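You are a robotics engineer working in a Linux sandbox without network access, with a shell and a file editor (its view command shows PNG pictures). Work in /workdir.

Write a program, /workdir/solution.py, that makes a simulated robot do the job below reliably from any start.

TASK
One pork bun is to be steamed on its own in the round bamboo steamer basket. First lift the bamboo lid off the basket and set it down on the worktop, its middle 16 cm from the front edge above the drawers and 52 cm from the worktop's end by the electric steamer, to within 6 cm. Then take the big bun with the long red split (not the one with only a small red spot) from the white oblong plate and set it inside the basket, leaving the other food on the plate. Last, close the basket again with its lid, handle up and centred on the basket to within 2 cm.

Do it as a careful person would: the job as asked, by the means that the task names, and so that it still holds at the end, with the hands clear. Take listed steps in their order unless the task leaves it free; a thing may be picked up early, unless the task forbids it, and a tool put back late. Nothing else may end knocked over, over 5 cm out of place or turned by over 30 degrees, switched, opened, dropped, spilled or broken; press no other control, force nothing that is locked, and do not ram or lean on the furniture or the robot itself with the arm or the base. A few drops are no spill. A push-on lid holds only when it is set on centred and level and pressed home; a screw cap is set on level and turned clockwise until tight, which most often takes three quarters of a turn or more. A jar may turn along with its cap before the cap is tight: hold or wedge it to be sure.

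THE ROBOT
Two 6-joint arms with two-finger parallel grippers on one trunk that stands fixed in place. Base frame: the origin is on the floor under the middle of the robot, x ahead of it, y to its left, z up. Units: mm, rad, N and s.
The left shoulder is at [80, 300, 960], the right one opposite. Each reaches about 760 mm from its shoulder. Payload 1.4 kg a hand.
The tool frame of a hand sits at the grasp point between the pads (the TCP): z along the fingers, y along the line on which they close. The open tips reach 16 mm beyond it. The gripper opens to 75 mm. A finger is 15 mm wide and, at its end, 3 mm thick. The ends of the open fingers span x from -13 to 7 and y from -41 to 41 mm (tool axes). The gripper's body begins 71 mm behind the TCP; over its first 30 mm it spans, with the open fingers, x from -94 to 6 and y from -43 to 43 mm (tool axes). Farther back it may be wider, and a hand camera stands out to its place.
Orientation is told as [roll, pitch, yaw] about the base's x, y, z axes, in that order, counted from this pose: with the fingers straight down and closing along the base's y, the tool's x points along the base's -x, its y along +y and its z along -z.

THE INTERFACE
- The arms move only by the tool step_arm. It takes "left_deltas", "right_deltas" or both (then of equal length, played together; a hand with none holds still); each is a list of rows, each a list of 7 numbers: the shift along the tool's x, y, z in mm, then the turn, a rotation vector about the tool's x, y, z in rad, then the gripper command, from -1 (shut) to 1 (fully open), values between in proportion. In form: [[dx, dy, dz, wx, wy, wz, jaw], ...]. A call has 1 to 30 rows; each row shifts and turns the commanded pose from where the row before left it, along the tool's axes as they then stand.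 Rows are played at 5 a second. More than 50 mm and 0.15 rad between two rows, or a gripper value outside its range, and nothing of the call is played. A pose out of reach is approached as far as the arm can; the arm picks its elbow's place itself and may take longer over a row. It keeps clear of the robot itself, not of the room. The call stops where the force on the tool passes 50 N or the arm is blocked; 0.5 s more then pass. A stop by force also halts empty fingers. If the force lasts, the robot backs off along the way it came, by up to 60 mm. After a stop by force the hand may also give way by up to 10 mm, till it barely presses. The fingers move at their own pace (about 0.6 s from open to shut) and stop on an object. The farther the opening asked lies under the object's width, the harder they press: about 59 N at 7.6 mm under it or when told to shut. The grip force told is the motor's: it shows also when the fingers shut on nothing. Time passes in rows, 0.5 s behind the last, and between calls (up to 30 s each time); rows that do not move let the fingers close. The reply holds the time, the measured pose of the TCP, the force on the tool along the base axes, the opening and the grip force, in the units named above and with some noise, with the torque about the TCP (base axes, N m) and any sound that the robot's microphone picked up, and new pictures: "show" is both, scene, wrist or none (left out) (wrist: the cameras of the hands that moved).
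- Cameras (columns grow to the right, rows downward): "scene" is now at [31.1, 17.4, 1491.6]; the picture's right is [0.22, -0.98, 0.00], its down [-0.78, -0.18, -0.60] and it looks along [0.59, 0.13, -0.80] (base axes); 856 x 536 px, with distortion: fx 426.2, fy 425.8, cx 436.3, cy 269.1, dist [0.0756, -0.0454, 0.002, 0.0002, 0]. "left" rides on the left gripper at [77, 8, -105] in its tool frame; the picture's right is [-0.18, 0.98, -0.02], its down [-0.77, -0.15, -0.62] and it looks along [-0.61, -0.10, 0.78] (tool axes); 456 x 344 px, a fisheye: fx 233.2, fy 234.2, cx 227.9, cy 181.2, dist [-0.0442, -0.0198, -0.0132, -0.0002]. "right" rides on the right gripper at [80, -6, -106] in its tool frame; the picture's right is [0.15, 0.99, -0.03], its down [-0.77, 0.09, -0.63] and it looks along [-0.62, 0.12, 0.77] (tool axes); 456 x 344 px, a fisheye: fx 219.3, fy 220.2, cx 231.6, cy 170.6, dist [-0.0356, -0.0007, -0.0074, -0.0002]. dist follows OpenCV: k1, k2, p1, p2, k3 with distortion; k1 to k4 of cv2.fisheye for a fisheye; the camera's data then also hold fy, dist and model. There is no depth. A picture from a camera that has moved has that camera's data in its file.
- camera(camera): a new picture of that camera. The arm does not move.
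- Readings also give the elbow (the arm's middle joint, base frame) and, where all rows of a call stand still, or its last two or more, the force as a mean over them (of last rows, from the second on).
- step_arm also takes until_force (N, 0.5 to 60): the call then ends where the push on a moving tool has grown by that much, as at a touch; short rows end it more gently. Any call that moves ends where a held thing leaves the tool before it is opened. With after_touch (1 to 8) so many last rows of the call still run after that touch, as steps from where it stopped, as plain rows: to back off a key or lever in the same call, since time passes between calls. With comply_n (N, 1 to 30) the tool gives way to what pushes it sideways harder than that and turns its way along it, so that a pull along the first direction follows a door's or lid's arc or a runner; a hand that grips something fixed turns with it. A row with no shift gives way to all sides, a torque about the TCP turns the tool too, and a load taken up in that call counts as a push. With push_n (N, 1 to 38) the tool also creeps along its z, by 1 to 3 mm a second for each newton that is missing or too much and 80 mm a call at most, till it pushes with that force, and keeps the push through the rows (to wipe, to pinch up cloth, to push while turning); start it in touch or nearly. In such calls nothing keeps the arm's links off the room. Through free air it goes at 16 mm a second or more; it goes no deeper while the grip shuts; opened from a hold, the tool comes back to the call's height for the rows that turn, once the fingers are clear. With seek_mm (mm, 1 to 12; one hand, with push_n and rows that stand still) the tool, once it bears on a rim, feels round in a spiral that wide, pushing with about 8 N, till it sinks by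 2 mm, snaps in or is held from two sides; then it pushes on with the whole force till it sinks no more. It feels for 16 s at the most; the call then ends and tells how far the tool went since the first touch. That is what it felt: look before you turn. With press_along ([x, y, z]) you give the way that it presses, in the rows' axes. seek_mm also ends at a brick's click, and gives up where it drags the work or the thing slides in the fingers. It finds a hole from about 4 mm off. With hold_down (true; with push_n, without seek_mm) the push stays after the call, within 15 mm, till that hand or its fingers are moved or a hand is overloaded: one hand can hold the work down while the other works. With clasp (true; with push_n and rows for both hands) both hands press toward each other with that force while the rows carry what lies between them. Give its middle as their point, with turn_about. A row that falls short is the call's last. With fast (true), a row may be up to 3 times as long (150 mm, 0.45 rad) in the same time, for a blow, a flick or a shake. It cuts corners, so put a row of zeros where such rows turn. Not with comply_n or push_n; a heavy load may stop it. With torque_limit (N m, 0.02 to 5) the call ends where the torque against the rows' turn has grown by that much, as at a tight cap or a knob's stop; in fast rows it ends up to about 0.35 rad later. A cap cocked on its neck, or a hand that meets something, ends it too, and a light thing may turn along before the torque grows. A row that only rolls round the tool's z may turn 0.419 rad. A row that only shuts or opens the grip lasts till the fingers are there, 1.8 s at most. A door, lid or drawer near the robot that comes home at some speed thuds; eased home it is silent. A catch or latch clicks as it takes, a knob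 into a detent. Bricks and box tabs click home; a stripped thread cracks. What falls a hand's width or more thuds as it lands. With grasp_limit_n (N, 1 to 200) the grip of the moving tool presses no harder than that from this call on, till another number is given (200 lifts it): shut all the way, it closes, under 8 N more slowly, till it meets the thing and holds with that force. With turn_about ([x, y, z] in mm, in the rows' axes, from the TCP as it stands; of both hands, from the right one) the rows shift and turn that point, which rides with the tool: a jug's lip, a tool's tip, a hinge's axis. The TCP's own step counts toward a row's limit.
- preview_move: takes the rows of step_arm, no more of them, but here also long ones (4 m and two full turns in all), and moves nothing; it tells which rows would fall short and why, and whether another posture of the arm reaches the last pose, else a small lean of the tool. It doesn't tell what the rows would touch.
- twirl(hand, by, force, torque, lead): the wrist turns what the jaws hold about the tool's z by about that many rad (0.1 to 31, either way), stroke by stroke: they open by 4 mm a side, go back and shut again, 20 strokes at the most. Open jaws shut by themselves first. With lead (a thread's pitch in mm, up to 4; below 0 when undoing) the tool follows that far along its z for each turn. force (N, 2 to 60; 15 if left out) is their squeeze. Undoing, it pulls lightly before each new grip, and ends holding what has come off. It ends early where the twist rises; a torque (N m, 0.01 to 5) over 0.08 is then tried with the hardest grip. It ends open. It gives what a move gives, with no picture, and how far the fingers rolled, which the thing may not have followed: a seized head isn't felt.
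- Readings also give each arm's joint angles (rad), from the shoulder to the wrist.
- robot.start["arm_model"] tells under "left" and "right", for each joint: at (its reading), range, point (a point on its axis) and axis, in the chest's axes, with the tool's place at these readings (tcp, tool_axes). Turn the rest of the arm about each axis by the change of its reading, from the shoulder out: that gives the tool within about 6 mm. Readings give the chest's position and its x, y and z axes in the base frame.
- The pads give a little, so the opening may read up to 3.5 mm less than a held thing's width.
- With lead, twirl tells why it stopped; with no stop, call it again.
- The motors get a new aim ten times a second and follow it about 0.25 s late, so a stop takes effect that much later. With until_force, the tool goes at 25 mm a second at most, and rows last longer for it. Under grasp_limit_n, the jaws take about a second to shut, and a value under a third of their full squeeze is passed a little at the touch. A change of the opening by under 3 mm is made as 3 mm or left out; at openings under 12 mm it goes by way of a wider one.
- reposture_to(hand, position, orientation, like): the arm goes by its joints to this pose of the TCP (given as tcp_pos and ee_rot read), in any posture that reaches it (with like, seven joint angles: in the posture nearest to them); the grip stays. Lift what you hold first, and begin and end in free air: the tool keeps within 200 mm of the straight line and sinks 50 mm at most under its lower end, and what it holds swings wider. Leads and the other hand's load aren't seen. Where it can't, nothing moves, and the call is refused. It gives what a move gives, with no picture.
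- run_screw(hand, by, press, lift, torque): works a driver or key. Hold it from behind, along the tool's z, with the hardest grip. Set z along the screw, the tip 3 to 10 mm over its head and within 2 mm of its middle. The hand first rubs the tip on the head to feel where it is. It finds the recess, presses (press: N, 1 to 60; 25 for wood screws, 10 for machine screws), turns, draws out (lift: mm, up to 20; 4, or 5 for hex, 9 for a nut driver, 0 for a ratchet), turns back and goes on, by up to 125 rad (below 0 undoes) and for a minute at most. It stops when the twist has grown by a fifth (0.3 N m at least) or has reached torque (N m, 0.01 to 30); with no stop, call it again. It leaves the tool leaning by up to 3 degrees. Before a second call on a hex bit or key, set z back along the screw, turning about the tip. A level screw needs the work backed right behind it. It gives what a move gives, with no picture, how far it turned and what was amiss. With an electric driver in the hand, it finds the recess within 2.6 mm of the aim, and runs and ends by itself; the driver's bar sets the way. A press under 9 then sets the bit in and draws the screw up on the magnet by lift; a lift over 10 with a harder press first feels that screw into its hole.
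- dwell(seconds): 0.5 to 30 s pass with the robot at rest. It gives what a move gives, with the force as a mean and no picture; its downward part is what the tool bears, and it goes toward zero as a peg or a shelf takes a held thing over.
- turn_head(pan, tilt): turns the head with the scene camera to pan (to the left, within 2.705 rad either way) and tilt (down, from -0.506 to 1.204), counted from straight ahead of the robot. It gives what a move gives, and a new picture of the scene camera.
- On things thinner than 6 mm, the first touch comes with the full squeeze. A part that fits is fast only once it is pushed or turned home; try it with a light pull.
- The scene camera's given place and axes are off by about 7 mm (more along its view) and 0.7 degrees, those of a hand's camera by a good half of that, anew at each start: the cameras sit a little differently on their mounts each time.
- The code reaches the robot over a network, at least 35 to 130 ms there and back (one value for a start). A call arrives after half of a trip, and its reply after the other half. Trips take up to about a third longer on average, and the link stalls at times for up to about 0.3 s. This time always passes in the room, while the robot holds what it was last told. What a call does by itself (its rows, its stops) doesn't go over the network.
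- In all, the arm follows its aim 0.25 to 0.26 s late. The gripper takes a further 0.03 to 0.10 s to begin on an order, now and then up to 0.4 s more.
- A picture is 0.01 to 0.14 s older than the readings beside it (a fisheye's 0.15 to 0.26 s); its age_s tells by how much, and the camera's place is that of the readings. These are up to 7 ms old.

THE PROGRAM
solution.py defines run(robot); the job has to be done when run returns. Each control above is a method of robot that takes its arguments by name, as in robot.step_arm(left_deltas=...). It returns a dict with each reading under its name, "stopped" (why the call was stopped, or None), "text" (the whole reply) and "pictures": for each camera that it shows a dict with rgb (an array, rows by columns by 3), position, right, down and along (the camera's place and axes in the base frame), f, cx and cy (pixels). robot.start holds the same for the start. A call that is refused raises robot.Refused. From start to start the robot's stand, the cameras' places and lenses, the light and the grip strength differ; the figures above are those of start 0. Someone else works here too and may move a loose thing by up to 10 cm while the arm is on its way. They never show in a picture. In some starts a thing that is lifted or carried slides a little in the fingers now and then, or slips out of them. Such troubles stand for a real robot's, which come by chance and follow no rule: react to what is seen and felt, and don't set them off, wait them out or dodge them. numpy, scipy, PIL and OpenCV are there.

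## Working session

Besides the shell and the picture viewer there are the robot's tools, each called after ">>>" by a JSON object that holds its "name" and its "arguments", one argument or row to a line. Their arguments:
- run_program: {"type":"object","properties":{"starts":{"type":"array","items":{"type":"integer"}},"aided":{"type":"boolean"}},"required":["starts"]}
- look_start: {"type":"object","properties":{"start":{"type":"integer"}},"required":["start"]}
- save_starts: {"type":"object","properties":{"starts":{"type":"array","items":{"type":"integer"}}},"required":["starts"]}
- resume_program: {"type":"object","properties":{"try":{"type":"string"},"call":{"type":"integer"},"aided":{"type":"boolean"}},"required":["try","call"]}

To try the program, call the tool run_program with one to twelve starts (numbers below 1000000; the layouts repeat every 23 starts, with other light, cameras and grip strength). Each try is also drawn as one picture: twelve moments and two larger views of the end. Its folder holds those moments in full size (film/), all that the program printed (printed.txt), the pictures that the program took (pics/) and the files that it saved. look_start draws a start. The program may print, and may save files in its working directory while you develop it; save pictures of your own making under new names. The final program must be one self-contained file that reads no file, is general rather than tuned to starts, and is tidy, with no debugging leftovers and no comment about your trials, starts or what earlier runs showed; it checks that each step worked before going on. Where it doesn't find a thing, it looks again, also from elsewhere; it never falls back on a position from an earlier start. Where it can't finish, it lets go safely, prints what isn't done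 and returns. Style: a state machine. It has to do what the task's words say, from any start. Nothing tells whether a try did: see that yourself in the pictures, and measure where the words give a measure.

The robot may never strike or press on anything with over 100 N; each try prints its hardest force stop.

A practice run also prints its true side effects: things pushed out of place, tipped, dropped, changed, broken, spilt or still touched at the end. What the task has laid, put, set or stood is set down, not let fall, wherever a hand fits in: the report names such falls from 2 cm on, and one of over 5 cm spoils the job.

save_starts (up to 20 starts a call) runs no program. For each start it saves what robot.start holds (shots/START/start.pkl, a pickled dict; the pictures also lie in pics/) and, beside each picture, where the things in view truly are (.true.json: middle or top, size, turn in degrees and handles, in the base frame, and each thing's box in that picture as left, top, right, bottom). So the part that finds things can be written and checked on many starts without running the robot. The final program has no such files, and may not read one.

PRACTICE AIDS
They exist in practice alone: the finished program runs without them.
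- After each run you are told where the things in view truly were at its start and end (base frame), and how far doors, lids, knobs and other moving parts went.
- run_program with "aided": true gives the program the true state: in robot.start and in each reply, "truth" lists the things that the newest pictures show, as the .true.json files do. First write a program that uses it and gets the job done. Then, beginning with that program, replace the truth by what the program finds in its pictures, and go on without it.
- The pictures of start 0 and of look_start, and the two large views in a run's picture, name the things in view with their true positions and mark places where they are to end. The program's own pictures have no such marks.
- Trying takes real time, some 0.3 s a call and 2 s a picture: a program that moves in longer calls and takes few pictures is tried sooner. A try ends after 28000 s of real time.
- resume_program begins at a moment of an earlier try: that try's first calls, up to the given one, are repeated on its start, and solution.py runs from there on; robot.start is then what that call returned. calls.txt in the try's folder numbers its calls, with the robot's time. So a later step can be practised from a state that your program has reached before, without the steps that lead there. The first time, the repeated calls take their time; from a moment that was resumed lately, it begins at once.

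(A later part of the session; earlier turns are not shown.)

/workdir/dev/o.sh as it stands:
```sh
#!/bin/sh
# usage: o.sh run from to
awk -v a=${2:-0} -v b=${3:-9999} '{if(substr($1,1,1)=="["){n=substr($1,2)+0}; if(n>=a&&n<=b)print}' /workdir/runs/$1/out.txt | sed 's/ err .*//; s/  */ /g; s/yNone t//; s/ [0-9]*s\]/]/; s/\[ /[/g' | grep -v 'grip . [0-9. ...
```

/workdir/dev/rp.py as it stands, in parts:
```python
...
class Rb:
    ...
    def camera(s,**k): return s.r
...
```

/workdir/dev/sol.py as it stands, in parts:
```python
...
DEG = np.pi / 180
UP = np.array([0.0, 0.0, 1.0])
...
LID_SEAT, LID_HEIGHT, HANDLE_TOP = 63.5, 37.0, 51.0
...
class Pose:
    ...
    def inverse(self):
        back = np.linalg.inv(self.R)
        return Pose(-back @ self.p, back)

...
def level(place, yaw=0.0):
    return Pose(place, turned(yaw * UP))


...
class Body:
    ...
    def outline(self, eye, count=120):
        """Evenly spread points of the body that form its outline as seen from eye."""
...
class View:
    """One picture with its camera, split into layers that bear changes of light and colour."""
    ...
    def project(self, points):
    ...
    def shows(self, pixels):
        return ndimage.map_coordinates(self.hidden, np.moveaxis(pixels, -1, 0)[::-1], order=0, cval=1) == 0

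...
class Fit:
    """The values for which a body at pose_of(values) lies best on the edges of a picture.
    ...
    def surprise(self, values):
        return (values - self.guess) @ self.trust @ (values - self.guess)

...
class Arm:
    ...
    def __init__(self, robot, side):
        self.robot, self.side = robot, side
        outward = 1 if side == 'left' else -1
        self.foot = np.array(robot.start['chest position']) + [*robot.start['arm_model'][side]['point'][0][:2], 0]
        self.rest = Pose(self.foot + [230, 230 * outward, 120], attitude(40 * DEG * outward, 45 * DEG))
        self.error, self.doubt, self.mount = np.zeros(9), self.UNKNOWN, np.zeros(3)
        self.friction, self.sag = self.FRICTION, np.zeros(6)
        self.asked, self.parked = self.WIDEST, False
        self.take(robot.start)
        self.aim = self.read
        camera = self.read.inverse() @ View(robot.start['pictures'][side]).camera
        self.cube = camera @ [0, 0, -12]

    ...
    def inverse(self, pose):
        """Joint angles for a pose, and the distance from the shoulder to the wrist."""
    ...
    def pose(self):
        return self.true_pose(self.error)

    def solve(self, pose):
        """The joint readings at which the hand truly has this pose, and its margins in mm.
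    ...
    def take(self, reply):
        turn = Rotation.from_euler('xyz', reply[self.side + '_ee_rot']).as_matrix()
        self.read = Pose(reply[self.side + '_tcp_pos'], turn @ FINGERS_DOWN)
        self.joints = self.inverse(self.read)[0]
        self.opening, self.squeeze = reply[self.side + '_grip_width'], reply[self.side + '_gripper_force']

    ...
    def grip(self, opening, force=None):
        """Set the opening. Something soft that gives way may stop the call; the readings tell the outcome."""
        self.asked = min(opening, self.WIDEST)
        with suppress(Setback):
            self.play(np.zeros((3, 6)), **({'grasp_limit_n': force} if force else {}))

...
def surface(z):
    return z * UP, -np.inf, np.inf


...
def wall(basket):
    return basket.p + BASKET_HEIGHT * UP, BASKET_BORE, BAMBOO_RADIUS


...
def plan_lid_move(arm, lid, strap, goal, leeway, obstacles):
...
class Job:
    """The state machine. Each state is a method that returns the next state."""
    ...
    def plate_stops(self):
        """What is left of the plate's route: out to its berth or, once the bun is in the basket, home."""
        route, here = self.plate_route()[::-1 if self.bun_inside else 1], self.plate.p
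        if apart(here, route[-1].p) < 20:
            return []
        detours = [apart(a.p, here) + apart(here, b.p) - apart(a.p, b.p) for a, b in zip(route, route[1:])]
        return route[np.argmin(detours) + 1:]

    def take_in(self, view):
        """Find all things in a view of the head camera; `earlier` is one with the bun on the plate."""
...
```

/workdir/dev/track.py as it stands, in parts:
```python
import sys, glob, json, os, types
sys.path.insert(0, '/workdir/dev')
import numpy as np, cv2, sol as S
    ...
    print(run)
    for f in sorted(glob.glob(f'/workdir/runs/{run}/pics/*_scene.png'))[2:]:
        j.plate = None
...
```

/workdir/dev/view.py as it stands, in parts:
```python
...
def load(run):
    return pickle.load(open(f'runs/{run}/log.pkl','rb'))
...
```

>>> {"name": "run_program", "arguments": {
  "starts": [210,209,202],
  "aided": true
}}

```text
start 210: the program ran to its end; ended at 388 s after 249 calls; force stops 0; side effects: none; picture: runs/041_start210/film.png
truly, at the start (base frame, mm): bamboo basket lid middle [480.0, 105.0, 990.0], turned -89.0 degrees; front worktop strip top [463.0, -475.0, 902.0], turned -89.0 degrees; split pork bun middle [660.0, -36.0, 925.0]; bamboo steamer middle [480.0, 105.0, 937.0], turned -89.0 degrees; steamer timer knob middle [659.0, 231.0, 975.0], turned to 0.0 degrees (shut 0.0, open 270.0); keep-warm button middle [667.0, 179.0, 957.0], slid to -0.0 (shut 0.0, open 2.0); start button middle [667.0, 144.0, 957.0], slid to -0.0 (shut 0.0, open 2.0); top middle unit pan drawer middle [573.0, -475.0, 771.0], slid to 0.0 (shut 0.0, open 475.0); top left unit drawer middle [568.0, 75.0, 772.0], slid to 0.0 (shut 0.0, open 475.0)
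truly, at the end (base frame, mm): bamboo basket lid middle [484.0, 107.0, 990.0], turned 46.0 degrees; front worktop strip top [463.0, -475.0, 902.0], turned -89.0 degrees; split pork bun middle [480.0, 107.0, 934.0]; bamboo steamer middle [481.0, 106.0, 937.0], turned -89.0 degrees; top middle unit pan drawer middle [573.0, -475.0, 771.0], slid to 0.0 (shut 0.0, open 475.0)
truly, parts that move: steamer timer knob turns from 0 (shut) to 270 (open) degrees: 0 at the start, 0 to 0 on the way, 0 at the end; keep-warm button slides from 0 (shut) to 2 (open) mm: -0 at the start, -0 to -0 on the way, -0 at the end; start button slides from 0 (shut) to 2 (open) mm: -0 at the start, -0 to -0 on the way, -0 at the end; top middle unit pan drawer slides from 0 (shut) to 475 (open) mm: 0 at the start, 0 to 0 on the way, 0 at the end; top left unit drawer slides from 0 (shut) to 475 (open) mm: 0 at the start, 0 to 0 on the way, 0 at the end; left browning dial turns from 0 (shut) to 240 (open) degrees: 48 at the start, 48 to 48 on the way, 48 at the end; left stop button slides from 0 (shut) to 2 (open) mm: -0 at the start, -0 to -0 on the way, -0 at the end; right stop button slides from 0 (shut) to 2 (open) mm: -0 at the start, -0 to -0 on the way, -0 at the end
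{'take_plate': 2, 'take_lid': 3, 'take_bun': 1, 'recover': 1}
take_lid: stopped in row 2 (left hand): the held thing left the tool; the commanded pose is now the measured one
Done: the split bun is in the basket and the lid is on.

start 209: the program ran to its end; ended at 357 s after 210 calls; force stops 0; side effects: none; picture: runs/041_start209/film.png
truly, at the start (base frame, mm): bamboo basket lid middle [570.0, 140.0, 985.0], turned -86.0 degrees; front worktop strip top [591.0, -440.0, 896.0], turned -86.0 degrees; split pork bun middle [759.0, 12.0, 919.0]; bamboo steamer middle [570.0, 140.0, 932.0], turned -86.0 degrees; top middle unit pan drawer middle [701.0, -432.0, 765.0], slid to 0.0 (shut 0.0, open 475.0); top left unit drawer middle [660.0, 116.0, 766.0], slid to 0.0 (shut 0.0, open 475.0); shumai dumpling middle [769.0, -103.0, 913.0]; shumai dumpling middle [766.0, -62.0, 913.0]; steamer timer knob middle [741.0, 278.0, 969.0], turned to 0.0 degrees (shut 0.0, open 270.0); shumai dumpling middle [798.0, -109.0, 913.0]
truly, at the end (base frame, mm): bamboo basket lid middle [568.0, 141.0, 985.0], turned -17.0 degrees; front worktop strip top [591.0, -440.0, 896.0], turned -86.0 degrees; bamboo steamer middle [565.0, 139.0, 932.0], turned -84.0 degrees
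truly, parts that move: top middle unit pan drawer slides from 0 (shut) to 475 (open) mm: 0 at the start, 0 to 0 on the way, 0 at the end; top left unit drawer slides from 0 (shut) to 475 (open) mm: 0 at the start, 0 to 0 on the way, 0 at the end; steamer timer knob turns from 0 (shut) to 270 (open) degrees: 0 at the start, 0 to 0 on the way, 0 at the end; start button slides from 0 (shut) to 2 (open) mm: -0 at the start, -0 to -0 on the way, -0 at the end; keep-warm button slides from 0 (shut) to 2 (open) mm: -0 at the start, -0 to -0 on the way, -0 at the end; left browning dial turns from 0 (shut) to 240 (open) degrees: 48 at the start, 48 to 48 on the way, 48 at the end; right stop button slides from 0 (shut) to 2 (open) mm: -0 at the start, -0 to -0 on the way, -0 at the end; left reheat button slides from 0 (shut) to 2 (open) mm: -0 at the start, -0 to -0 on the way, -0 at the end
{'take_plate': 2, 'take_lid': 2, 'take_bun': 1}
Done: the split bun is in the basket and the lid is on.

start 202: the program ran to its end; ended at 348 s after 206 calls; force stops 0; side effects: none; picture: runs/041_start202/film.png
truly, at the start (base frame, mm): bamboo basket lid middle [530.0, 209.0, 988.0], turned -84.0 degrees; front worktop strip top [567.0, -371.0, 899.0], turned -84.0 degrees; split pork bun middle [723.0, 85.0, 922.0]; bamboo steamer top [530.0, 209.0, 915.0], turned -84.0 degrees; bamboo steamer middle [530.0, 209.0, 934.0], turned -84.0 degrees; top left unit drawer middle [621.0, 187.0, 769.0], slid to 0.0 (shut 0.0, open 475.0); top middle unit pan drawer middle [676.0, -361.0, 768.0], slid to 0.0 (shut 0.0, open 475.0); steamer timer knob middle [697.0, 351.0, 972.0], turned to 0.0 degrees (shut 0.0, open 270.0); keep-warm button middle [710.0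, 299.0, 954.0], slid to -0.0 (shut 0.0, open 2.0); start button middle [713.0, 264.0, 954.0], slid to -0.0 (shut 0.0, open 2.0); second left unit drawer middle [621.0, 187.0, 627.0], slid to 0.0 (shut 0.0, open 475.0)
truly, at the end (base frame, mm): bamboo basket lid middle [530.0, 206.0, 988.0], turned -11.0 degrees; front worktop strip top [567.0, -371.0, 899.0], turned -84.0 degrees; bamboo steamer middle [530.0, 209.0, 934.0], turned -84.0 degrees
truly, parts that move: top left unit drawer slides from 0 (shut) to 475 (open) mm: 0 at the start, 0 to 0 on the way, 0 at the end; top middle unit pan drawer slides from 0 (shut) to 475 (open) mm: 0 at the start, 0 to 0 on the way, 0 at the end; steamer timer knob turns from 0 (shut) to 270 (open) degrees: 0 at the start, 0 to 0 on the way, 0 at the end; keep-warm button slides from 0 (shut) to 2 (open) mm: -0 at the start, -0 to -0 on the way, -0 at the end; start button slides from 0 (shut) to 2 (open) mm: -0 at the start, -0 to -0 on the way, -0 at the end; second left unit drawer slides from 0 (shut) to 475 (open) mm: 0 at the start, 0 to 0 on the way, 0 at the end; right browning dial turns from 0 (shut) to 240 (open) degrees: 48 at the start, 48 to 48 on the way, 48 at the end; right stop button slides from 0 (shut) to 2 (open) mm: -0 at the start, -0 to -0 on the way, -0 at the end
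{'take_plate': 2, 'take_lid': 2, 'take_bun': 1}
Done: the split bun is in the basket and the lid is on.
```

```bash
cd /workdir && for s in 210 209 202; do echo "== $s"; paste -d' ' <(grep -E 'camera|turn_head' runs/040_start$s/calls.txt | cut -d' ' -f1) <(ls runs/040_start$s/pics | grep png | tail -n +4) | sed 's/.png//' | tr '\n' ';'; echo; done; sed -n 92,112p runs/040_start210/calls.txt | tr '\n' ';'; cat > dev/probe.py <<'E'
import numpy as np, cv2
def run(robot):
    s = robot.start
    print({k: s[k] for k in s if 'grip' in k or 'tcp' in k})
    r = robot.camera(camera='scene')
    seen = {}
    for c in ('right', 'left'):
        q = robot.camera(camera=c)
        for t in r['truth'] + q['truth']:
            if 'centre' in t and any(w in t['name'] for w in ('split', 'bamboo')): seen[t['name']] = (t['centre'], t.get('tilt'), t.get('yaw'))
    print(seen)
E
cp dev/probe.py solution.py
```

```text
== 210
5 006_scene;6 007_scene;9 011_right;14 017_right;17 020_right;42 051_scene;45 055_left;49 060_left;52 063_left;82 099_scene;85 103_right;88 106_right;91 110_right;95 114_right;109 131_right;117 141_scene;120 145_right;123 148_right;126 151_right;135 161_right;149 177_right;164 193_scene;165 194_scene;166 195_scene;167 196_scene;168 197_scene;169 198_scene;170 199_scene;171 200_scene;172 201_scene;175 204_left;179 208_left;182 212_left;203 234_right;209 241_right;212 244_right;215 247_right;225 257_right;228 260_right;245 279_scene;246 280_scene;249 283_right;254 289_right;257 292_right;280 316_scene;
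== 209
7 009_scene;8 010_scene;11 014_right;15 019_right;18 022_right;45 056_scene;48 060_left;52 065_left;55 068_left;85 104_scene;88 108_right;91 111_right;94 115_right;98 119_right;106 129_right;118 143_scene;121 146_left;125 151_left;128 154_left;150 178_scene;153 181_left;157 186_left;160 189_left;183 214_right;189 220_right;193 225_right;196 228_right;213 246_scene;216 249_right;221 255_scene;224 258_right;228 263_right;231 266_right;237 272_scene;240 275_right;244 280_right;247 283_right;276 314_scene;
== 202
7 009_scene;8 010_scene;11 014_right;15 019_right;18 022_right;40 050_scene;43 054_left;47 059_left;50 062_left;82 100_scene;85 104_right;88 107_right;91 111_right;95 115_right;108 130_right;124 149_scene;127 153_right;130 156_right;133 159_right;137 164_right;145 173_right;156 185_scene;159 188_left;163 193_left;166 196_left;185 217_right;188 220_right;192 224_right;202 234_right;205 238_right;223 257_scene;226 260_right;230 265_right;233 268_right;255 291_scene;
92 149.6 s step_arm;93 151.5 s step_arm;94 152.5 s step_arm;95 152.5 s camera;96 154.8 s step_arm;97 155.8 s step_arm;98 156.7 s step_arm;99 157.7 s step_arm;100 158.6 s step_arm;101 159.6 s step_arm;102 162.3 s step_arm;103 163.3 s step_arm;104 165.2 s step_arm;105 169.0 s step_arm;106 170.3 s step_arm;107 174.1 s step_arm;108 175.1 s step_arm;109 175.1 s camera;110 181.8 s step_arm;111 184.8 s step_arm;112 186.1 s step_arm;
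```

>>> {"name": "resume_program", "arguments": {
  "try": "040_start210",
  "call": 106,
  "aided": true
}}

```text
start 210: the program ran to its end; ended at 171 s after 3 calls; force stops 0; side effects: dumpling plate was pushed out of place; pork bun is still touched; picture: runs/042_start210/film.png
truly, at the start (base frame, mm): bamboo basket lid middle [480.0, 105.0, 990.0], turned -89.0 degrees; front worktop strip top [463.0, -475.0, 902.0], turned -89.0 degrees; split pork bun middle [660.0, -36.0, 925.0]; bamboo steamer middle [480.0, 105.0, 937.0], turned -89.0 degrees; steamer timer knob middle [659.0, 231.0, 975.0], turned to 0.0 degrees (shut 0.0, open 270.0); keep-warm button middle [667.0, 179.0, 957.0], slid to -0.0 (shut 0.0, open 2.0); start button middle [667.0, 144.0, 957.0], slid to -0.0 (shut 0.0, open 2.0); top middle unit pan drawer middle [573.0, -475.0, 771.0], slid to 0.0 (shut 0.0, open 475.0); top left unit drawer middle [568.0, 75.0, 772.0], slid to 0.0 (shut 0.0, open 475.0)
truly, at the end (base frame, mm): bamboo basket lid middle [476.0, -167.0, 927.0], turned -50.0 degrees; front worktop strip top [463.0, -475.0, 902.0], turned -89.0 degrees; split pork bun middle [444.0, -144.0, 982.0]; bamboo steamer top [480.0, 105.0, 917.0], turned -89.0 degrees; bamboo steamer middle [480.0, 105.0, 937.0], turned -89.0 degrees; round pork bun middle [482.0, -377.0, 923.0]; oblong dumpling plate middle [453.0, -422.0, 913.0], turned -88.0 degrees; shumai dumpling middle [449.0, -428.0, 919.0]; shumai dumpling middle [487.0, -433.0, 917.0]; shumai dumpling middle [424.0, -448.0, 919.0]; baking paper middle [454.0, -446.0, 908.0], its own corners [[401.0, -368.0, 909.0], [402.0, -521.0, 915.0], [506.0, -523.0, 913.0], [507.0,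 -368.0, 911.0]], 100% lying open; shumai dumpling middle [455.0, -462.0, 920.0]; top left unit drawer middle [568.0, 75.0, 772.0], slid to 0.0 (shut 0.0, open 475.0); shumai dumpling middle [494.0, -467.0, 919.0]; shumai dumpling middle [423.0, -489.0, 919.0]; shumai dumpling middle [451.0, -498.0, 918.0]
truly, parts that move: steamer timer knob turns from 0 (shut) to 270 (open) degrees: 0 at the start, 0 to 0 on the way, 0 at the end; keep-warm button slides from 0 (shut) to 2 (open) mm: -0 at the start, -0 to -0 on the way, -0 at the end; start button slides from 0 (shut) to 2 (open) mm: -0 at the start, -0 to -0 on the way, -0 at the end; top middle unit pan drawer slides from 0 (shut) to 475 (open) mm: 0 at the start, 0 to 0 on the way, 0 at the end; top left unit drawer slides from 0 (shut) to 475 (open) mm: 0 at the start, 0 to 0 on the way, 0 at the end; left browning dial turns from 0 (shut) to 240 (open) degrees: 48 at the start, 48 to 48 on the way, 48 at the end; left stop button slides from 0 (shut) to 2 (open) mm: -0 at the start, -0 to -0 on the way, -0 at the end; right stop button slides from 0 (shut) to 2 (open) mm: -0 at the start, -0 to -0 on the way, -0 at the end
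{'left_tcp_pos': [310.0, 524.3, 1075.9], 'left_grip_width': 75.0, 'left_gripper_force': 0.1, 'right_tcp_pos': [435.1, -138.1, 991.6], 'right_grip_width': 44.1, 'right_gripper_force': 0.9}
{'bamboo basket lid': ([476.0, -167.0, 927.0], 0, -50.0), 'split pork bun': ([444.0, -144.0, 982.0], None, None), 'bamboo steamer': ([480.0, 105.0, 937.0], 0, -89.0)}
```

>>> {"name": "resume_program", "arguments": {
  "try": "040_start210",
  "call": 108,
  "aided": true
}}

```text
start 210: the program ran to its end; ended at 175 s after 3 calls; force stops 0; side effects: dumpling plate was pushed out of place; bamboo steamer was pushed out of place; pork bun is still touched; picture: runs/043_start210/film.png
truly, at the start (base frame, mm): bamboo basket lid middle [480.0, 105.0, 990.0], turned -89.0 degrees; front worktop strip top [463.0, -475.0, 902.0], turned -89.0 degrees; split pork bun middle [660.0, -36.0, 925.0]; bamboo steamer middle [480.0, 105.0, 937.0], turned -89.0 degrees; steamer timer knob middle [659.0, 231.0, 975.0], turned to 0.0 degrees (shut 0.0, open 270.0); keep-warm button middle [667.0, 179.0, 957.0], slid to -0.0 (shut 0.0, open 2.0); start button middle [667.0, 144.0, 957.0], slid to -0.0 (shut 0.0, open 2.0); top middle unit pan drawer middle [573.0, -475.0, 771.0], slid to 0.0 (shut 0.0, open 475.0); top left unit drawer middle [568.0, 75.0, 772.0], slid to 0.0 (shut 0.0, open 475.0)
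truly, at the end (base frame, mm): bamboo basket lid middle [476.0, -167.0, 927.0], turned -50.0 degrees; front worktop strip top [463.0, -475.0, 902.0], turned -89.0 degrees; split pork bun middle [455.0, 78.0, 967.0]; bamboo steamer top [492.0, 196.0, 917.0], turned -97.0 degrees; bamboo steamer middle [492.0, 196.0, 937.0], turned -97.0 degrees; top left unit drawer middle [568.0, 75.0, 772.0], slid to 0.0 (shut 0.0, open 475.0); keep-warm button middle [667.0, 179.0, 957.0], slid to -0.0 (shut 0.0, open 2.0); steamer timer knob middle [659.0, 231.0, 975.0], turned to 0.0 degrees (shut 0.0, open 270.0); left browning dial middle [785.0, -35.0, 1009.0], turned to 48.0 degrees (shut 0.0, open 240.0); left reheat button middle [790.0, -24.0, 953.0], slid to -0.0 (shut 0.0, open 2.0); second left unit drawer middle [568.0, 75.0, 630.0], slid to 0.0 (shut 0.0, open 475.0); left frozen button middle [792.0, -56.0, 953.0], slid to -0.0 (shut 0.0, open 2.0); left stop button middle [794.0, -88.0, 953.0], slid to -0.0 (shut 0.0, open 2.0); food steamer middle [818.0, 195.0, 964.0], turned -90.0 degrees; steaming tray middle [818.0, 195.0, 1029.0], turned -90.0 degrees; stainless steel steamer lid middle [818.0, 195.0, 1105.0], turned -90.0 degrees
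truly, parts that move: steamer timer knob turns from 0 (shut) to 270 (open) degrees: 0 at the start, 0 to 0 on the way, 0 at the end; keep-warm button slides from 0 (shut) to 2 (open) mm: -0 at the start, -0 to -0 on the way, -0 at the end; start button slides from 0 (shut) to 2 (open) mm: -0 at the start, -0 to -0 on the way, -0 at the end; top middle unit pan drawer slides from 0 (shut) to 475 (open) mm: 0 at the start, 0 to 0 on the way, 0 at the end; top left unit drawer slides from 0 (shut) to 475 (open) mm: 0 at the start, 0 to 0 on the way, 0 at the end; left browning dial turns from 0 (shut) to 240 (open) degrees: 48 at the start, 48 to 48 on the way, 48 at the end; left reheat button slides from 0 (shut) to 2 (open) mm: -0 at the start, -0 to -0 on the way, -0 at the end; second left unit drawer slides from 0 (shut) to 475 (open) mm: 0 at the start, 0 to 0 on the way, 0 at the end
{'left_tcp_pos': [310.0, 524.3, 1075.9], 'left_grip_width': 75.0, 'left_gripper_force': 0.1, 'right_tcp_pos': [444.8, 80.9, 982.6], 'right_grip_width': 44.1, 'right_gripper_force': 0.7}
{'bamboo basket lid': ([476.0, -167.0, 927.0], 0, -50.0), 'split pork bun': ([455.0, 78.0, 967.0], None, None), 'bamboo steamer': ([492.0, 196.0, 937.0], 0, -97.0)}
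```

```bash
cd /workdir && cat > dev/resight.py <<'E'
"""replay the sightings of a clean run from its saved pictures"""
import sys, glob, json, os, types
sys.path.insert(0, '/workdir/dev')
import numpy as np, cv2, sol as S
from sol import *
np.set_printoptions(precision=1, suppress=True, linewidth=200)
def pic(f):
    d = json.load(open(f[:-4] + '.json')); d['rgb'] = cv2.imread(f)[:, :, ::-1]; return d
class Run:
    def __init__(s, run):
        s.dir = f'/workdir/runs/{run}/pics/'; s.ims = []; s.fits = []
        n = run.split('start')[-1]
        import pickle
        fs = glob.glob(f'/workdir/runs/*_start{n}/log.pkl')
        start = pickle.load(open(fs[0], 'rb'))[0][1] if fs else pickle.load(open(f'/workdir/shots/{n}/start.pkl', 'rb'))
        s.robot = types.SimpleNamespace(start=start)
        s.j = Job(s.robot)
        for a in s.j.arms:
            a.cam = a.read.inverse() @ View(start['pictures'][a.side]).camera
            a.play = lambda *x, **k: None
        f = Fit.__init__
        def g(me, *a, **k): f(me, *a, **k); s.fits.append(me)
        Fit.__init__ = g
    def look(s, n):
        j = s.j; s.p = pic(s.dir + f'{n:03d}_scene.png')
        try: j.take_in(View(s.p)); e = ''
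        except Setback as x: e = x
        W = j.worktop.inverse()
        print(n, 'z', j.basket.p[2].round(1), 'K', W @ j.basket.p, 'D', W @ j.lid.p, 'P', W @ j.plate.p, '%.1f' % ((j.plate.yaw - j.worktop.yaw) / DEG), np.linalg.norm(j.plate.R, axis=0) * 100, 'B', j.bun_inside or W @ j.bun, e)
    def slid(s):
        j = s.j; j.plate_home = j.plate_home or level(j.plate.p, j.plate.yaw)
        j.plate = j.plate_stops()[-1] @ level(j.plate.p, j.plate.yaw).inverse() @ j.plate
    def arm(s, n, opening):
        f = glob.glob(s.dir + f'{n:03d}_[lr]*.png')[0]; s.p = pic(f); side = f.split('_')[-1][:-4]
        a = next(a for a in s.j.arms if a.side == side)
        a.read = View(s.p).camera @ a.cam.inverse(); a.joints = a.inverse(a.read)[0]; a.opening = a.asked = opening
        s.robot.camera = lambda camera: {'pictures': {camera: s.p}}
        return a
    def sight(s, n, opening, place, **k):
        a = s.arm(n, opening); before = a.pose.p; k0 = len(s.fits)
        try: s.j.sight(a, place, **k); e = ''
        except Setback as x: e = x
        f = s.fits[-1]
        print(n, a.side, 'm %.2f s %.2f chi %.1f' % (f.match, f.seen, f.surprise(f.values)), 'd', a.pose.p - before, 'true-read', a.pose.p - a.read.p, 'err', a.error[:6] / DEG, a.error[6:], 'mount', a.mount, e)
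        s.draw(str(n), f)
    def draw(s, tag, f):
        im = np.ascontiguousarray(s.p['rgb'][:, :, ::-1]); v = f.view
        px = v.project(f.pose @ f.body.outline(f.pose.inverse() @ v.camera.p))
        for p, ok in zip(px, v.shows(px)): cv2.circle(im, tuple(int(x) for x in np.round(p)), 0, (255, 0, 0) if ok else (0, 255, 0), -1)
        im = np.ascontiguousarray(im[::-1, ::-1]); cv2.putText(im, tag, (4, 16), 0, .6, (0, 255, 0), 2); s.ims.append(im)
    def save(s, cols=3):
        ims = s.ims + [s.ims[0] * 0] * (-len(s.ims) % cols)
        cv2.imwrite('/workdir/tmp/a.png', np.vstack([np.hstack(ims[i:i + cols]) for i in range(0, len(ims), cols)]))
E
cat > tmp/r210.py <<'E'
import sys; sys.path.insert(0,'dev')
from resight import *
r=Run('040_start210'); j=r.j
r.look(7); r.sight(11,75,j.basket.p); r.sight(17,26,j.plate.p); r.sight(20,26,j.plate.p); r.slid(); r.look(51); r.look(99)
r.sight(103,75,j.basket.p)
for n,o in (106,75),(110,75),(114,72): r.sight(n,o,j.bun)
a=r.arm(131,44); print('at 131 believed', a.pose.p, 'read', a.read.p)
r.look(141); r.sight(145,75,j.basket.p); r.sight(148,75,j.bun); r.look(193)
r.save()
E
OMP_NUM_THREADS=1 python3 tmp/r210.py; dev/o.sh 041_start210 0 125 | grep -E 'sight r|plate|truth|spy'
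```

```text
7 z 909.1 K [ 163.6 -249.8    0. ] D [ 164.  -250.1   63.5] P [ 374.6 -437.9    0. ] 2.0 [ 95.7 102.7 100. ] B [ 345.3 -392.9    6. ] 
11 right m 0.96 s 0.75 chi 3.7 d [-14.1 -11.3  -0.1] true-read [-14.1 -11.3  -0.1] err [ 0.6 -0.5  0.1  2.1 -1.3 -3.3] [-9.2 -3.3  0.1] mount [-4.1  1.3  0.3] 
17 right m 0.96 s 0.74 chi 0.6 d [-1.2  3.1  0. ] true-read [-18.7  -1.1  -4.8] err [ 0.8 -0.6  0.1  2.1 -1.7 -1.8] [-10.5  -1.   -0.9] mount [-4.1  1.3  0.3] 
20 right m 0.89 s 0.59 chi 0.1 d [0.4 1.3 0.5] true-read [-17.6   1.2  -4.1] err [ 0.9 -0.6  0.   2.3 -2.  -1.7] [-10.    0.4  -0.8] mount [-4.1  1.3  0.3] 
51 z 909.1 K [ 163.7 -249.9    0. ] D [ 163.4 -250.1   63.4] P [ 158.3 -778.2    0. ] -0.3 [ 96.7 103.9 100. ] B [ 128.9 -732.4    6. ] 
99 z 909.1 K [ 164.1 -249.6    0. ] D [ 158.6 -520.5   -0. ] P [ 203.3 -730.     0. ] -91.3 [ 98.5  98.9 100. ] B [ 128.8 -732.5    6. ] 
103 right m 1.00 s 0.82 chi 0.2 d [ 0.3  0.1 -1.3] true-read [-16.7  -6.5  -2.1] err [ 1.  -0.6  0.   2.2 -2.3 -1.8] [-10.3   0.5  -2.2] mount [-4.1  1.3  0.3] 
106 right m 0.67 s 0.88 chi 1.4 d [-0.7  1.9  2.9] true-read [-22.4   1.9   3.6] err [ 0.8 -0.8 -0.   2.2 -2.1 -1.2] [-10.8   2.8  -0.9] mount [-4.1  1.3  0.3] 
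110 right m 0.66 s 0.85 chi 0.4 d [-0.  -1.5  0.2] true-read [-21.8   1.    3.9] err [ 0.6 -0.8 -0.   2.3 -1.8 -1.1] [-10.7   1.3  -0.1] mount [-4.1  1.3  0.3] 
114 right m 0.69 s 0.82 chi 1.5 d [-0.6 -1.5  2.6] true-read [-21.5  -0.7   6.4] err [ 0.4 -0.7 -0.   2.8 -1.5 -0.8] [-9.4  0.   3.7] mount [-4.1  1.3  0.3] 
at 131 believed [427.8  72.6 988.4] read [444.6  81.2 982.4]
141 z 909.1 K [ 179.8 -149.6    0. ] D [ 158.6 -520.6    0. ] P [ 126.  -758.2    0. ] 4.0 [ 95.9  90.5 100. ] B [  96.4 -723.7    6. ] 
145 right m 0.96 s 0.80 chi 3.7 d [-0.7  4.5 -6.6] true-read [-16.8  -5.3  -1.9] err [ 0.5  0.1 -0.2  2.5 -1.9 -1.2] [-12.    2.9   1.9] mount [-4.1  1.3  0.3] 
148 right m 0.72 s 1.00 chi 3.2 d [-1.1 -2.   6. ] true-read [-21.8   0.7   3.1] err [ 0.2  0.2 -0.7  2.1 -1.6 -1.5] [-16.1   3.1   4.6] mount [-4.1  1.3  0.3] 
193 z 909.1 K [ 179.8 -149.6    0. ] D [ 158.6 -521.1    0. ] P [ 126.  -758.2    0. ] 4.0 [ 95.9  90.5 100. ] B True the plate is not in sight
[6] basket [163.7 -249.8 0. ] lid [164.2 -250. 63.4] [-0.4 -0.6] strap -90 plate [374.6 -437.9] 1.9 bun [345.1 -393.4 6. ]
[6] truth D [184.4 -247.5 81.1] y-89.0 t0 B [363.2 -390.1 16.1]  K [184.4 -247.5 28.1] y-89.0 t0
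[6] plan_plate_slide left m -47
[6] plan_plate_slide right m 15
[9] sight r CLOSED_BASKET True 0.97 0.76 chi 3.4 d [-14.1 -11. -0.2]
[9] plan_plate_slide right m 15
[14] sight r PLATE True 0.92 0.72 chi 0.5 d [-1.9 2.5 0.3]
[17] sight r PLATE True 0.80 0.70 chi 0.3 d [0.9 1.7 0.2]
[41] basket [163.7 -249.9 0. ] lid [163.7 -250. 63.4] [-0.1 -0.7] strap -90 plate [161.8 -781.3] -0.6 bun [134. -735.6 6. ]
[41] truth D [184.4 -247.5 81.1] y-89.0 t0 B [151.2 -733.3 16.1]  K [184.4 -247.5 28.1] y-89.0 t0 P [181.8 -781.5 4.1] y-90.0 t0
[80] basket [164. -249.6 0. ] lid [157.8 -520.7 -0. ] [-0. 0.] strap -46 plate [161.8 -781.5] -0.5 bun [133.8 -735.6 6. ]
[80] truth D [177.1 -519.5 18.1] y-50.0 t0 B [151.2 -733.3 16.1]  K [184.4 -247.5 28.1] y-89.0 t0 P [181.8 -781.5 4.1] y-90.0 t0
[83] sight r BASKET True 0.99 0.83 chi 0.1 d [-0.2 0.1 -0.5]
[86] sight r PLATE True 0.88 0.92 chi 3.4 d [-0.9 0.8 2.5]
[89] sight r PLATE True 0.83 0.82 chi 0.4 d [0.2 -1.3 -0.1]
[94] sight r PLATE True 0.83 0.82 chi 1.0 d [0.6 -1. 1.2]
[102] sight r BASKET True 0.90 0.60 chi 2.9 d [-1.1 0.6 -6.8]
[110] spy 44.1 1.8 ('B', [478.0, 105.0, 940.0]) ('K', [480.0, 105.0, 937.0])
[116] basket [164. -249.6 0. ] lid [157.8 -520.6 0. ] [-0. 0.] strap -46 plate [205.7 -732.6] -90.6 bun True
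[116] truth D [177.1 -519.5 18.1] y-50.0 t0 B [184.5 -245.5 25.1]  K [184.4 -247.5 28.1] y-89.0 t0 P [181.8 -781.5 4.1] y-90.0 t0
```

```bash
cd /workdir && cat > tmp/r209.py <<'E'
import sys; sys.path.insert(0,'dev')
from resight import *
r=Run('040_start209'); j=r.j
r.look(10); r.sight(14,75,j.basket.p); r.sight(19,26,j.plate.p); r.sight(22,26,j.plate.p); r.slid(); r.look(56)
r.sight(60,75,j.basket.p); r.sight(65,50,j.lid.p); r.sight(68,50,j.lid.p); r.look(104)
r.look(143)
def plan(a):
    p=plan_lid_move(a,j.lid,j.strap,j.basket.p+LID_SEAT*UP,0,[surface(j.basket.p[2]),wall(j.basket)])
    print(a.side,'strap %.0f'%(j.strap/DEG),'m',p.margin,p.take.margin,p.leave.margin,'yaw',p.take.yaw/DEG,p.leave.yaw/DEG,'lean',np.arccos(-p.take.grip.R[2,2])/DEG, a.solve(p.take.grip)[1], a.solve(p.leave.grip)[1])
r.sight(146,75,j.basket.p); plan(j.arms[0]); plan(j.arms[1]); r.sight(151,50,j.lid.p); r.sight(154,50,j.lid.p); plan(j.arms[0]); r.look(178)
r.sight(181,75,j.basket.p); plan(j.arms[0]); r.sight(186,50,j.lid.p); r.sight(189,50,j.lid.p); plan(j.arms[0])
E
OMP_NUM_THREADS=1 python3 tmp/r209.py; sed -n 128,184p runs/040_start209/calls.txt | sed 's/ s step_arm//' | tr '\n' ';'; echo; sed -n 95,124p runs/040_start202/calls.txt | sed 's/ s step_arm//' | tr '\n' ';'; echo; dev/o.sh 041_start202 78 125 | grep -v truth;  dev/o.sh 041_start209 40 180 | grep -E 'plan|settle|touch|watch'; cat dev/ct.py
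```

```text
10 z 907.1 K [ 163.6 -251.8    0. ] D [ 163.8 -252.5   63.5] P [ 373.6 -436.1    0. ] 1.5 [ 99.8  98.9 100. ] B [ 346.4 -393.1    6. ] 
14 right m 0.91 s 0.77 chi 2.4 d [ 5.2  2.3 -3.8] true-read [ 5.2  2.3 -3.8] err [ 0.3  0.5  0.2  1.  -1.4 -2.2] [5.4 6.9 3.1] mount [ 2.5  1.9 -0.1] 
19 right m 0.99 s 0.64 chi 2.4 d [ 0.7  7.7 -1.1] true-read [ 3.7 12.9 -9.7] err [ 0.9  0.4  0.1  1.3 -1.5 -0.8] [8.8 8.4 0.7] mount [ 2.5  1.9 -0.1] 
22 right m 1.00 s 0.51 chi 0.9 d [ 2.4 -0.2  2.7] true-read [ 5.4 13.1 -7.3] err [ 0.9  0.2  0.   1.7 -1.9 -0.8] [11.4  9.7  1.8] mount [ 2.5  1.9 -0.1] 
56 z 907.1 K [ 163.6 -251.7    0. ] D [ 163.3 -252.    63.4] P [ 154.3 -766.1    0. ] 0.6 [ 97.7  97.2 100. ] B [ 126.1 -721.9    6. ] 
60 left m 0.98 s 0.84 chi 1.2 d [-1.9  9.7  8.1] true-read [-1.9  9.7  8.1] err [ 0.4 -0.5 -0.3  0.3  1.3 -0.8] [-2.2  3.7  4. ] mount [0. 0. 0.] 
65 left m 0.88 s 0.62 chi 4.7 d [9.1 1.2 3.7] true-read [ 6.2 10.8  9.9] err [ 0.7 -0.7  0.1 -0.   0.7 -0.1] [6.1 3.5 6.2] mount [0. 0. 0.] 
68 left m 0.90 s 0.64 chi 0.7 d [ 0.5  1.9 -1.4] true-read [ 7.5 12.8  8.7] err [ 0.7 -0.7  0.1  0.2  1.1 -0.2] [7.1 4.4 5.9] mount [0. 0. 0.] 
104 z 907.1 K [ 161.1 -251.     0. ] D [ 138.3 -508.8   -0. ] P [ 154.3 -766.2    0. ] 0.7 [ 97.8  97.3 100. ] B [ 127. -723.    6.] 
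143 z 907.1 K [ 161.1 -251.     0. ] D [ 138.4 -508.9    0. ] P [ 154.2 -766.2    0. ] 0.8 [ 97.8  97.3 100. ] B True 
146 left m 1.00 s 0.88 chi 3.0 d [-5.8 -1.5 -2. ] true-read [ 1.5 10.9  7.1] err [ 0.7 -0.9  0.3  0.3  0.6 -0.4] [3.4 4.3 3.9] mount [0. 0. 0.] 
left strap -36 m 15.836456093672268 15.836456093672268 44.04876851601506 yaw -36.0 -16.36686671201652 lean 54.0 [ 23.3 110.7 148.1 208.5 321.3 113.3 197.4 178.7 244.7 195.3 157.9 201.5] [100.9 119.6 153.  205.  281.  170.1 131.9 219.  187.9 186.4 153.  205. ]
right strap -36 m 6.40736863392371 9.958018666555972 6.40736863392371 yaw -36.0 41.41696712297833 lean 64.00000000000001 [ 76.6 101.8 250.3 116.  192.4 142.8 148.  307.6 215.2 204.2  55.7 294. ] [ 23.3 123.7 149.8 203.6 179.2 122.3 196.9 320.8 235.7 182.3 156.2 206.4]
151 left m 0.97 s 0.74 chi 3.8 d [-4.1  4.8 -3.1] true-read [ 1.9 17.5  6.6] err [ 0.2 -0.7  0.2  0.9  0.8  0.8] [ 2.6 10.8  4. ] mount [0. 0. 0.] 
154 left m 0.99 s 1.00 chi 0.4 d [-1.7 -0.1 -1.2] true-read [ 0.9 17.1  5.8] err [ 0.1 -0.7  0.3  0.7  0.9  0.8] [ 0.8 11.6  3.2] mount [0. 0. 0.] 
left strap -36 m 17.439951701791074 17.439951701791074 46.30501398648744 yaw -36.0 -16.36686671201652 lean 56.0 [ 24.7 116.8 147.9 210.8 321.  113.5 195.7 179.  244.5 189.2 158.1 199.2] [105.3 126.1 152.3 207.9 281.4 171.  129.1 218.6 187.  179.9 153.7 202.1]
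178 z 907.1 K [ 161.1 -251.     0. ] D [ 136.5 -510.9    0. ] P [ 154.3 -766.2    0. ] 0.8 [ 97.8  97.3 100. ] B True 
181 left m 0.98 s 0.90 chi 1.9 d [ 4.3 -1.7  2.4] true-read [ 1.8 15.   6.7] err [-0.  -0.6  0.2 -0.1  0.3  0.9] [ 2.5 13.1  4.2] mount [0. 0. 0.] 
left strap -34 m 17.47125002957705 17.47125002957705 47.074283938901715 yaw -34.0 -16.363834070271537 lean 56.0 [ 24.7 115.3 142.6 213.9 322.5 113.4 195.6 177.5 244.6 190.7 163.4 196.1] [106.8 125.2 150.9 208.3 281.7 171.5 128.  218.3 186.5 180.8 155.1 201.7]
186 left m 1.00 s 0.72 chi 1.3 d [-1.1  3.1 -3.3] true-read [ 1.4 18.3  5.4] err [-0.  -0.5  0.2  0.3  0.3  1.4] [ 2.  15.4  3.3] mount [0. 0. 0.] 
189 left m 0.97 s 1.00 chi 0.1 d [-0.9 -0.7 -0.1] true-read [ 0.7 17.3  5.5] err [-0.1 -0.4  0.2  0.4  0.2  1.3] [ 1.7 15.1  3.5] mount [0. 0. 0.] 
left strap -34 m 15.418578859379124 15.418578859379124 46.315030187715394 yaw -34.0 -16.363834070271537 lean 56.0 [ 22.6 114.9 142.3 214.8 322.6 112.4 198.1 177.4 245.6 191.1 163.7 195.2] [105.3 125.7 150.4 209.3 282.  171.2 128.9 218.  186.8 180.3 155.6 200.7]
128 215.1 s camera;129 217.0;130 217.8;131 218.6;132 219.4;133 220.2;134 220.9;135 221.9;136 222.7;137 225.1;138 226.3;139 227.3;140 228.1;141 228.9;142 229.6;143 230.6;144 231.5;145 232.7;146 234.1;147 235.7;148 241.3;149 242.1 s reposture_to;150 242.1 s camera;151 250.1;152 251.1;153 251.2 s camera;154 253.5;155 255.9;156 256.9;157 256.9 s camera;158 258.5;159 259.5;160 259.6 s camera;161 261.5;162 262.3;163 263.2;164 264.0;165 264.8;166 265.6;167 266.4;168 267.2;169 268.0;170 268.8;171 269.5;172 270.3;173 271.1;174 271.9;175 274.5;176 275.7;177 276.7;178 278.5;179 282.1;180 287.1;181 293.3;182 294.3;183 294.4 s camera;184 296.2;
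95 160.2 s camera;96 162.4;97 163.2;98 163.9;99 164.8;100 165.6;101 166.4;102 169.2;103 170.2;104 171.8;105 175.6;106 179.3;107 180.3;108 180.4 s camera;109 181.3;110 184.9;111 185.8;112 186.6;113 187.3;114 188.1;115 188.9;116 189.7;117 196.3;118 200.3;119 201.7;120 203.1;121 205.2;122 208.4;123 209.2 s reposture_to;124 209.3 s camera;
[80] sight r BASKET True 1.00 0.85 chi 1.5 d [1.1 1.7 -3.6]
[80] plan_bun_move right m 8 take m26 y8 l48 leave m2 y47 l58
[83] sight r PLATE True 0.82 1.00 chi 4.4 d [3.7 -2.5 6.6]
[86] sight r PLATE True 0.78 1.00 chi 1.4 d [0.9 -3.2 1. ]
[90] sight r PLATE True 0.84 0.82 chi 0.6 d [-2.6 -0.9 -0.4]
[92] grip r 48 47.5 1.3
[94] PLACE_BUN
[97] grip r 44.5 43.8 1.1
[99] sight r BASKET True 0.83 0.68 chi 3.6 d [2. 0.5 -6.8]
[108] spy 43.6 1.1 ('B', [530.0, 213.0, 939.0]) ('K', [530.0, 209.0, 934.0])
[114] basket [163.7 -247.9 0. ] lid [160.3 -521.2 0. ] [-0. 0.] strap -32 plate [158. -776.7] 0.6 bun True
[114] TAKE_LID
[114] plan_lid_move left m 23 take m23 y-32 l50 leave m50 y-13 l50
[114] plan_lid_move right m -5 take m1 y-32 l64 leave m-5 y47 l64
[117] sight l BASKET True 0.98 0.86 chi 1.7 d [-1.9 -3.9 -0.6]
[117] plan_lid_move left m 21 take m21 y-32 l50 leave m49 y-13 l50
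[121] sight l LID True 0.84 0.64 chi 4.1 d [2.6 2.2 -4.8]
[124] sight l LID True 0.99 0.77 chi 1.4 d [-1.9 -1.6 -1.4]
[42] plan_lid_move left m 15 take m17 y-76 l62 leave m15 y-38 l62
[59] touch l None [-1.8 0.1 -1.8]
[74] touch l None [1.7 -0.7 8.4]
[80] plan_bun_move left m -123 take m-123 y-38 l54 leave m14 y-17 l36
[80] plan_bun_move right m 10 take m30 y4 l48 leave m4 y41 l52
[83] plan_bun_move right m 10 take m30 y4 l48 leave m4 y41 l52
[115] plan_lid_move left m 17 take m17 y-36 l54 leave m47 y-17 l54
[115] plan_lid_move right m 9 take m10 y-36 l64 leave m9 y41 l64
[118] plan_lid_move left m 14 take m14 y-36 l54 leave m45 y-17 l54
[136] touch l None [0.5 -0.4 0.1]
[144] settle l [-1.8 0.2 -1.5] slack 7
[150] watch 0.95 0.70 guess [-0.8 -0.9 91.3] seen [-2.6 -8.4 94.6] [-0.4 1.4] true (array([0., -7., 85.]), 1)
[153] watch 0.96 0.41 guess [-1.5 0.6 82.4] seen [-0.8 1.4 85. ] [1.4 -0.6] true (array([0., 2., 73.]), 0)
[161] touch l None [1.1 0.9 1.9]
[169] plan_plate_slide left m -56
[169] plan_plate_slide right m 19
[172] plan_plate_slide right m 20
import sys,pickle;sys.path.insert(0,'dev')
from rp import *
run=sys.argv[1];lo,hi=int(sys.argv[2]),int(sys.argv[3])
L=V.load(run);rb=Rb();rb.start=L[0][1];j=Job(rb)
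CT=pickle.load(open(f'runs/{run}/ct.pkl','rb'))
for n,side,who,b,path,aim,jt,fr,sag,hold,*ex in CT:
    if lo<=n<=hi:
        a=j.arms[side=='right']
        print(re.sub(' +',' ',' '.join(map(str,(n,side[0],who[:6],len(path),'z%.0f'%a.forward(jt).p[2],'e',a.forward(jt).p-a.forward(path[-1]).p,'lead',(aim-jt)/DEG,'H'*int(hold),*ex)))))
```

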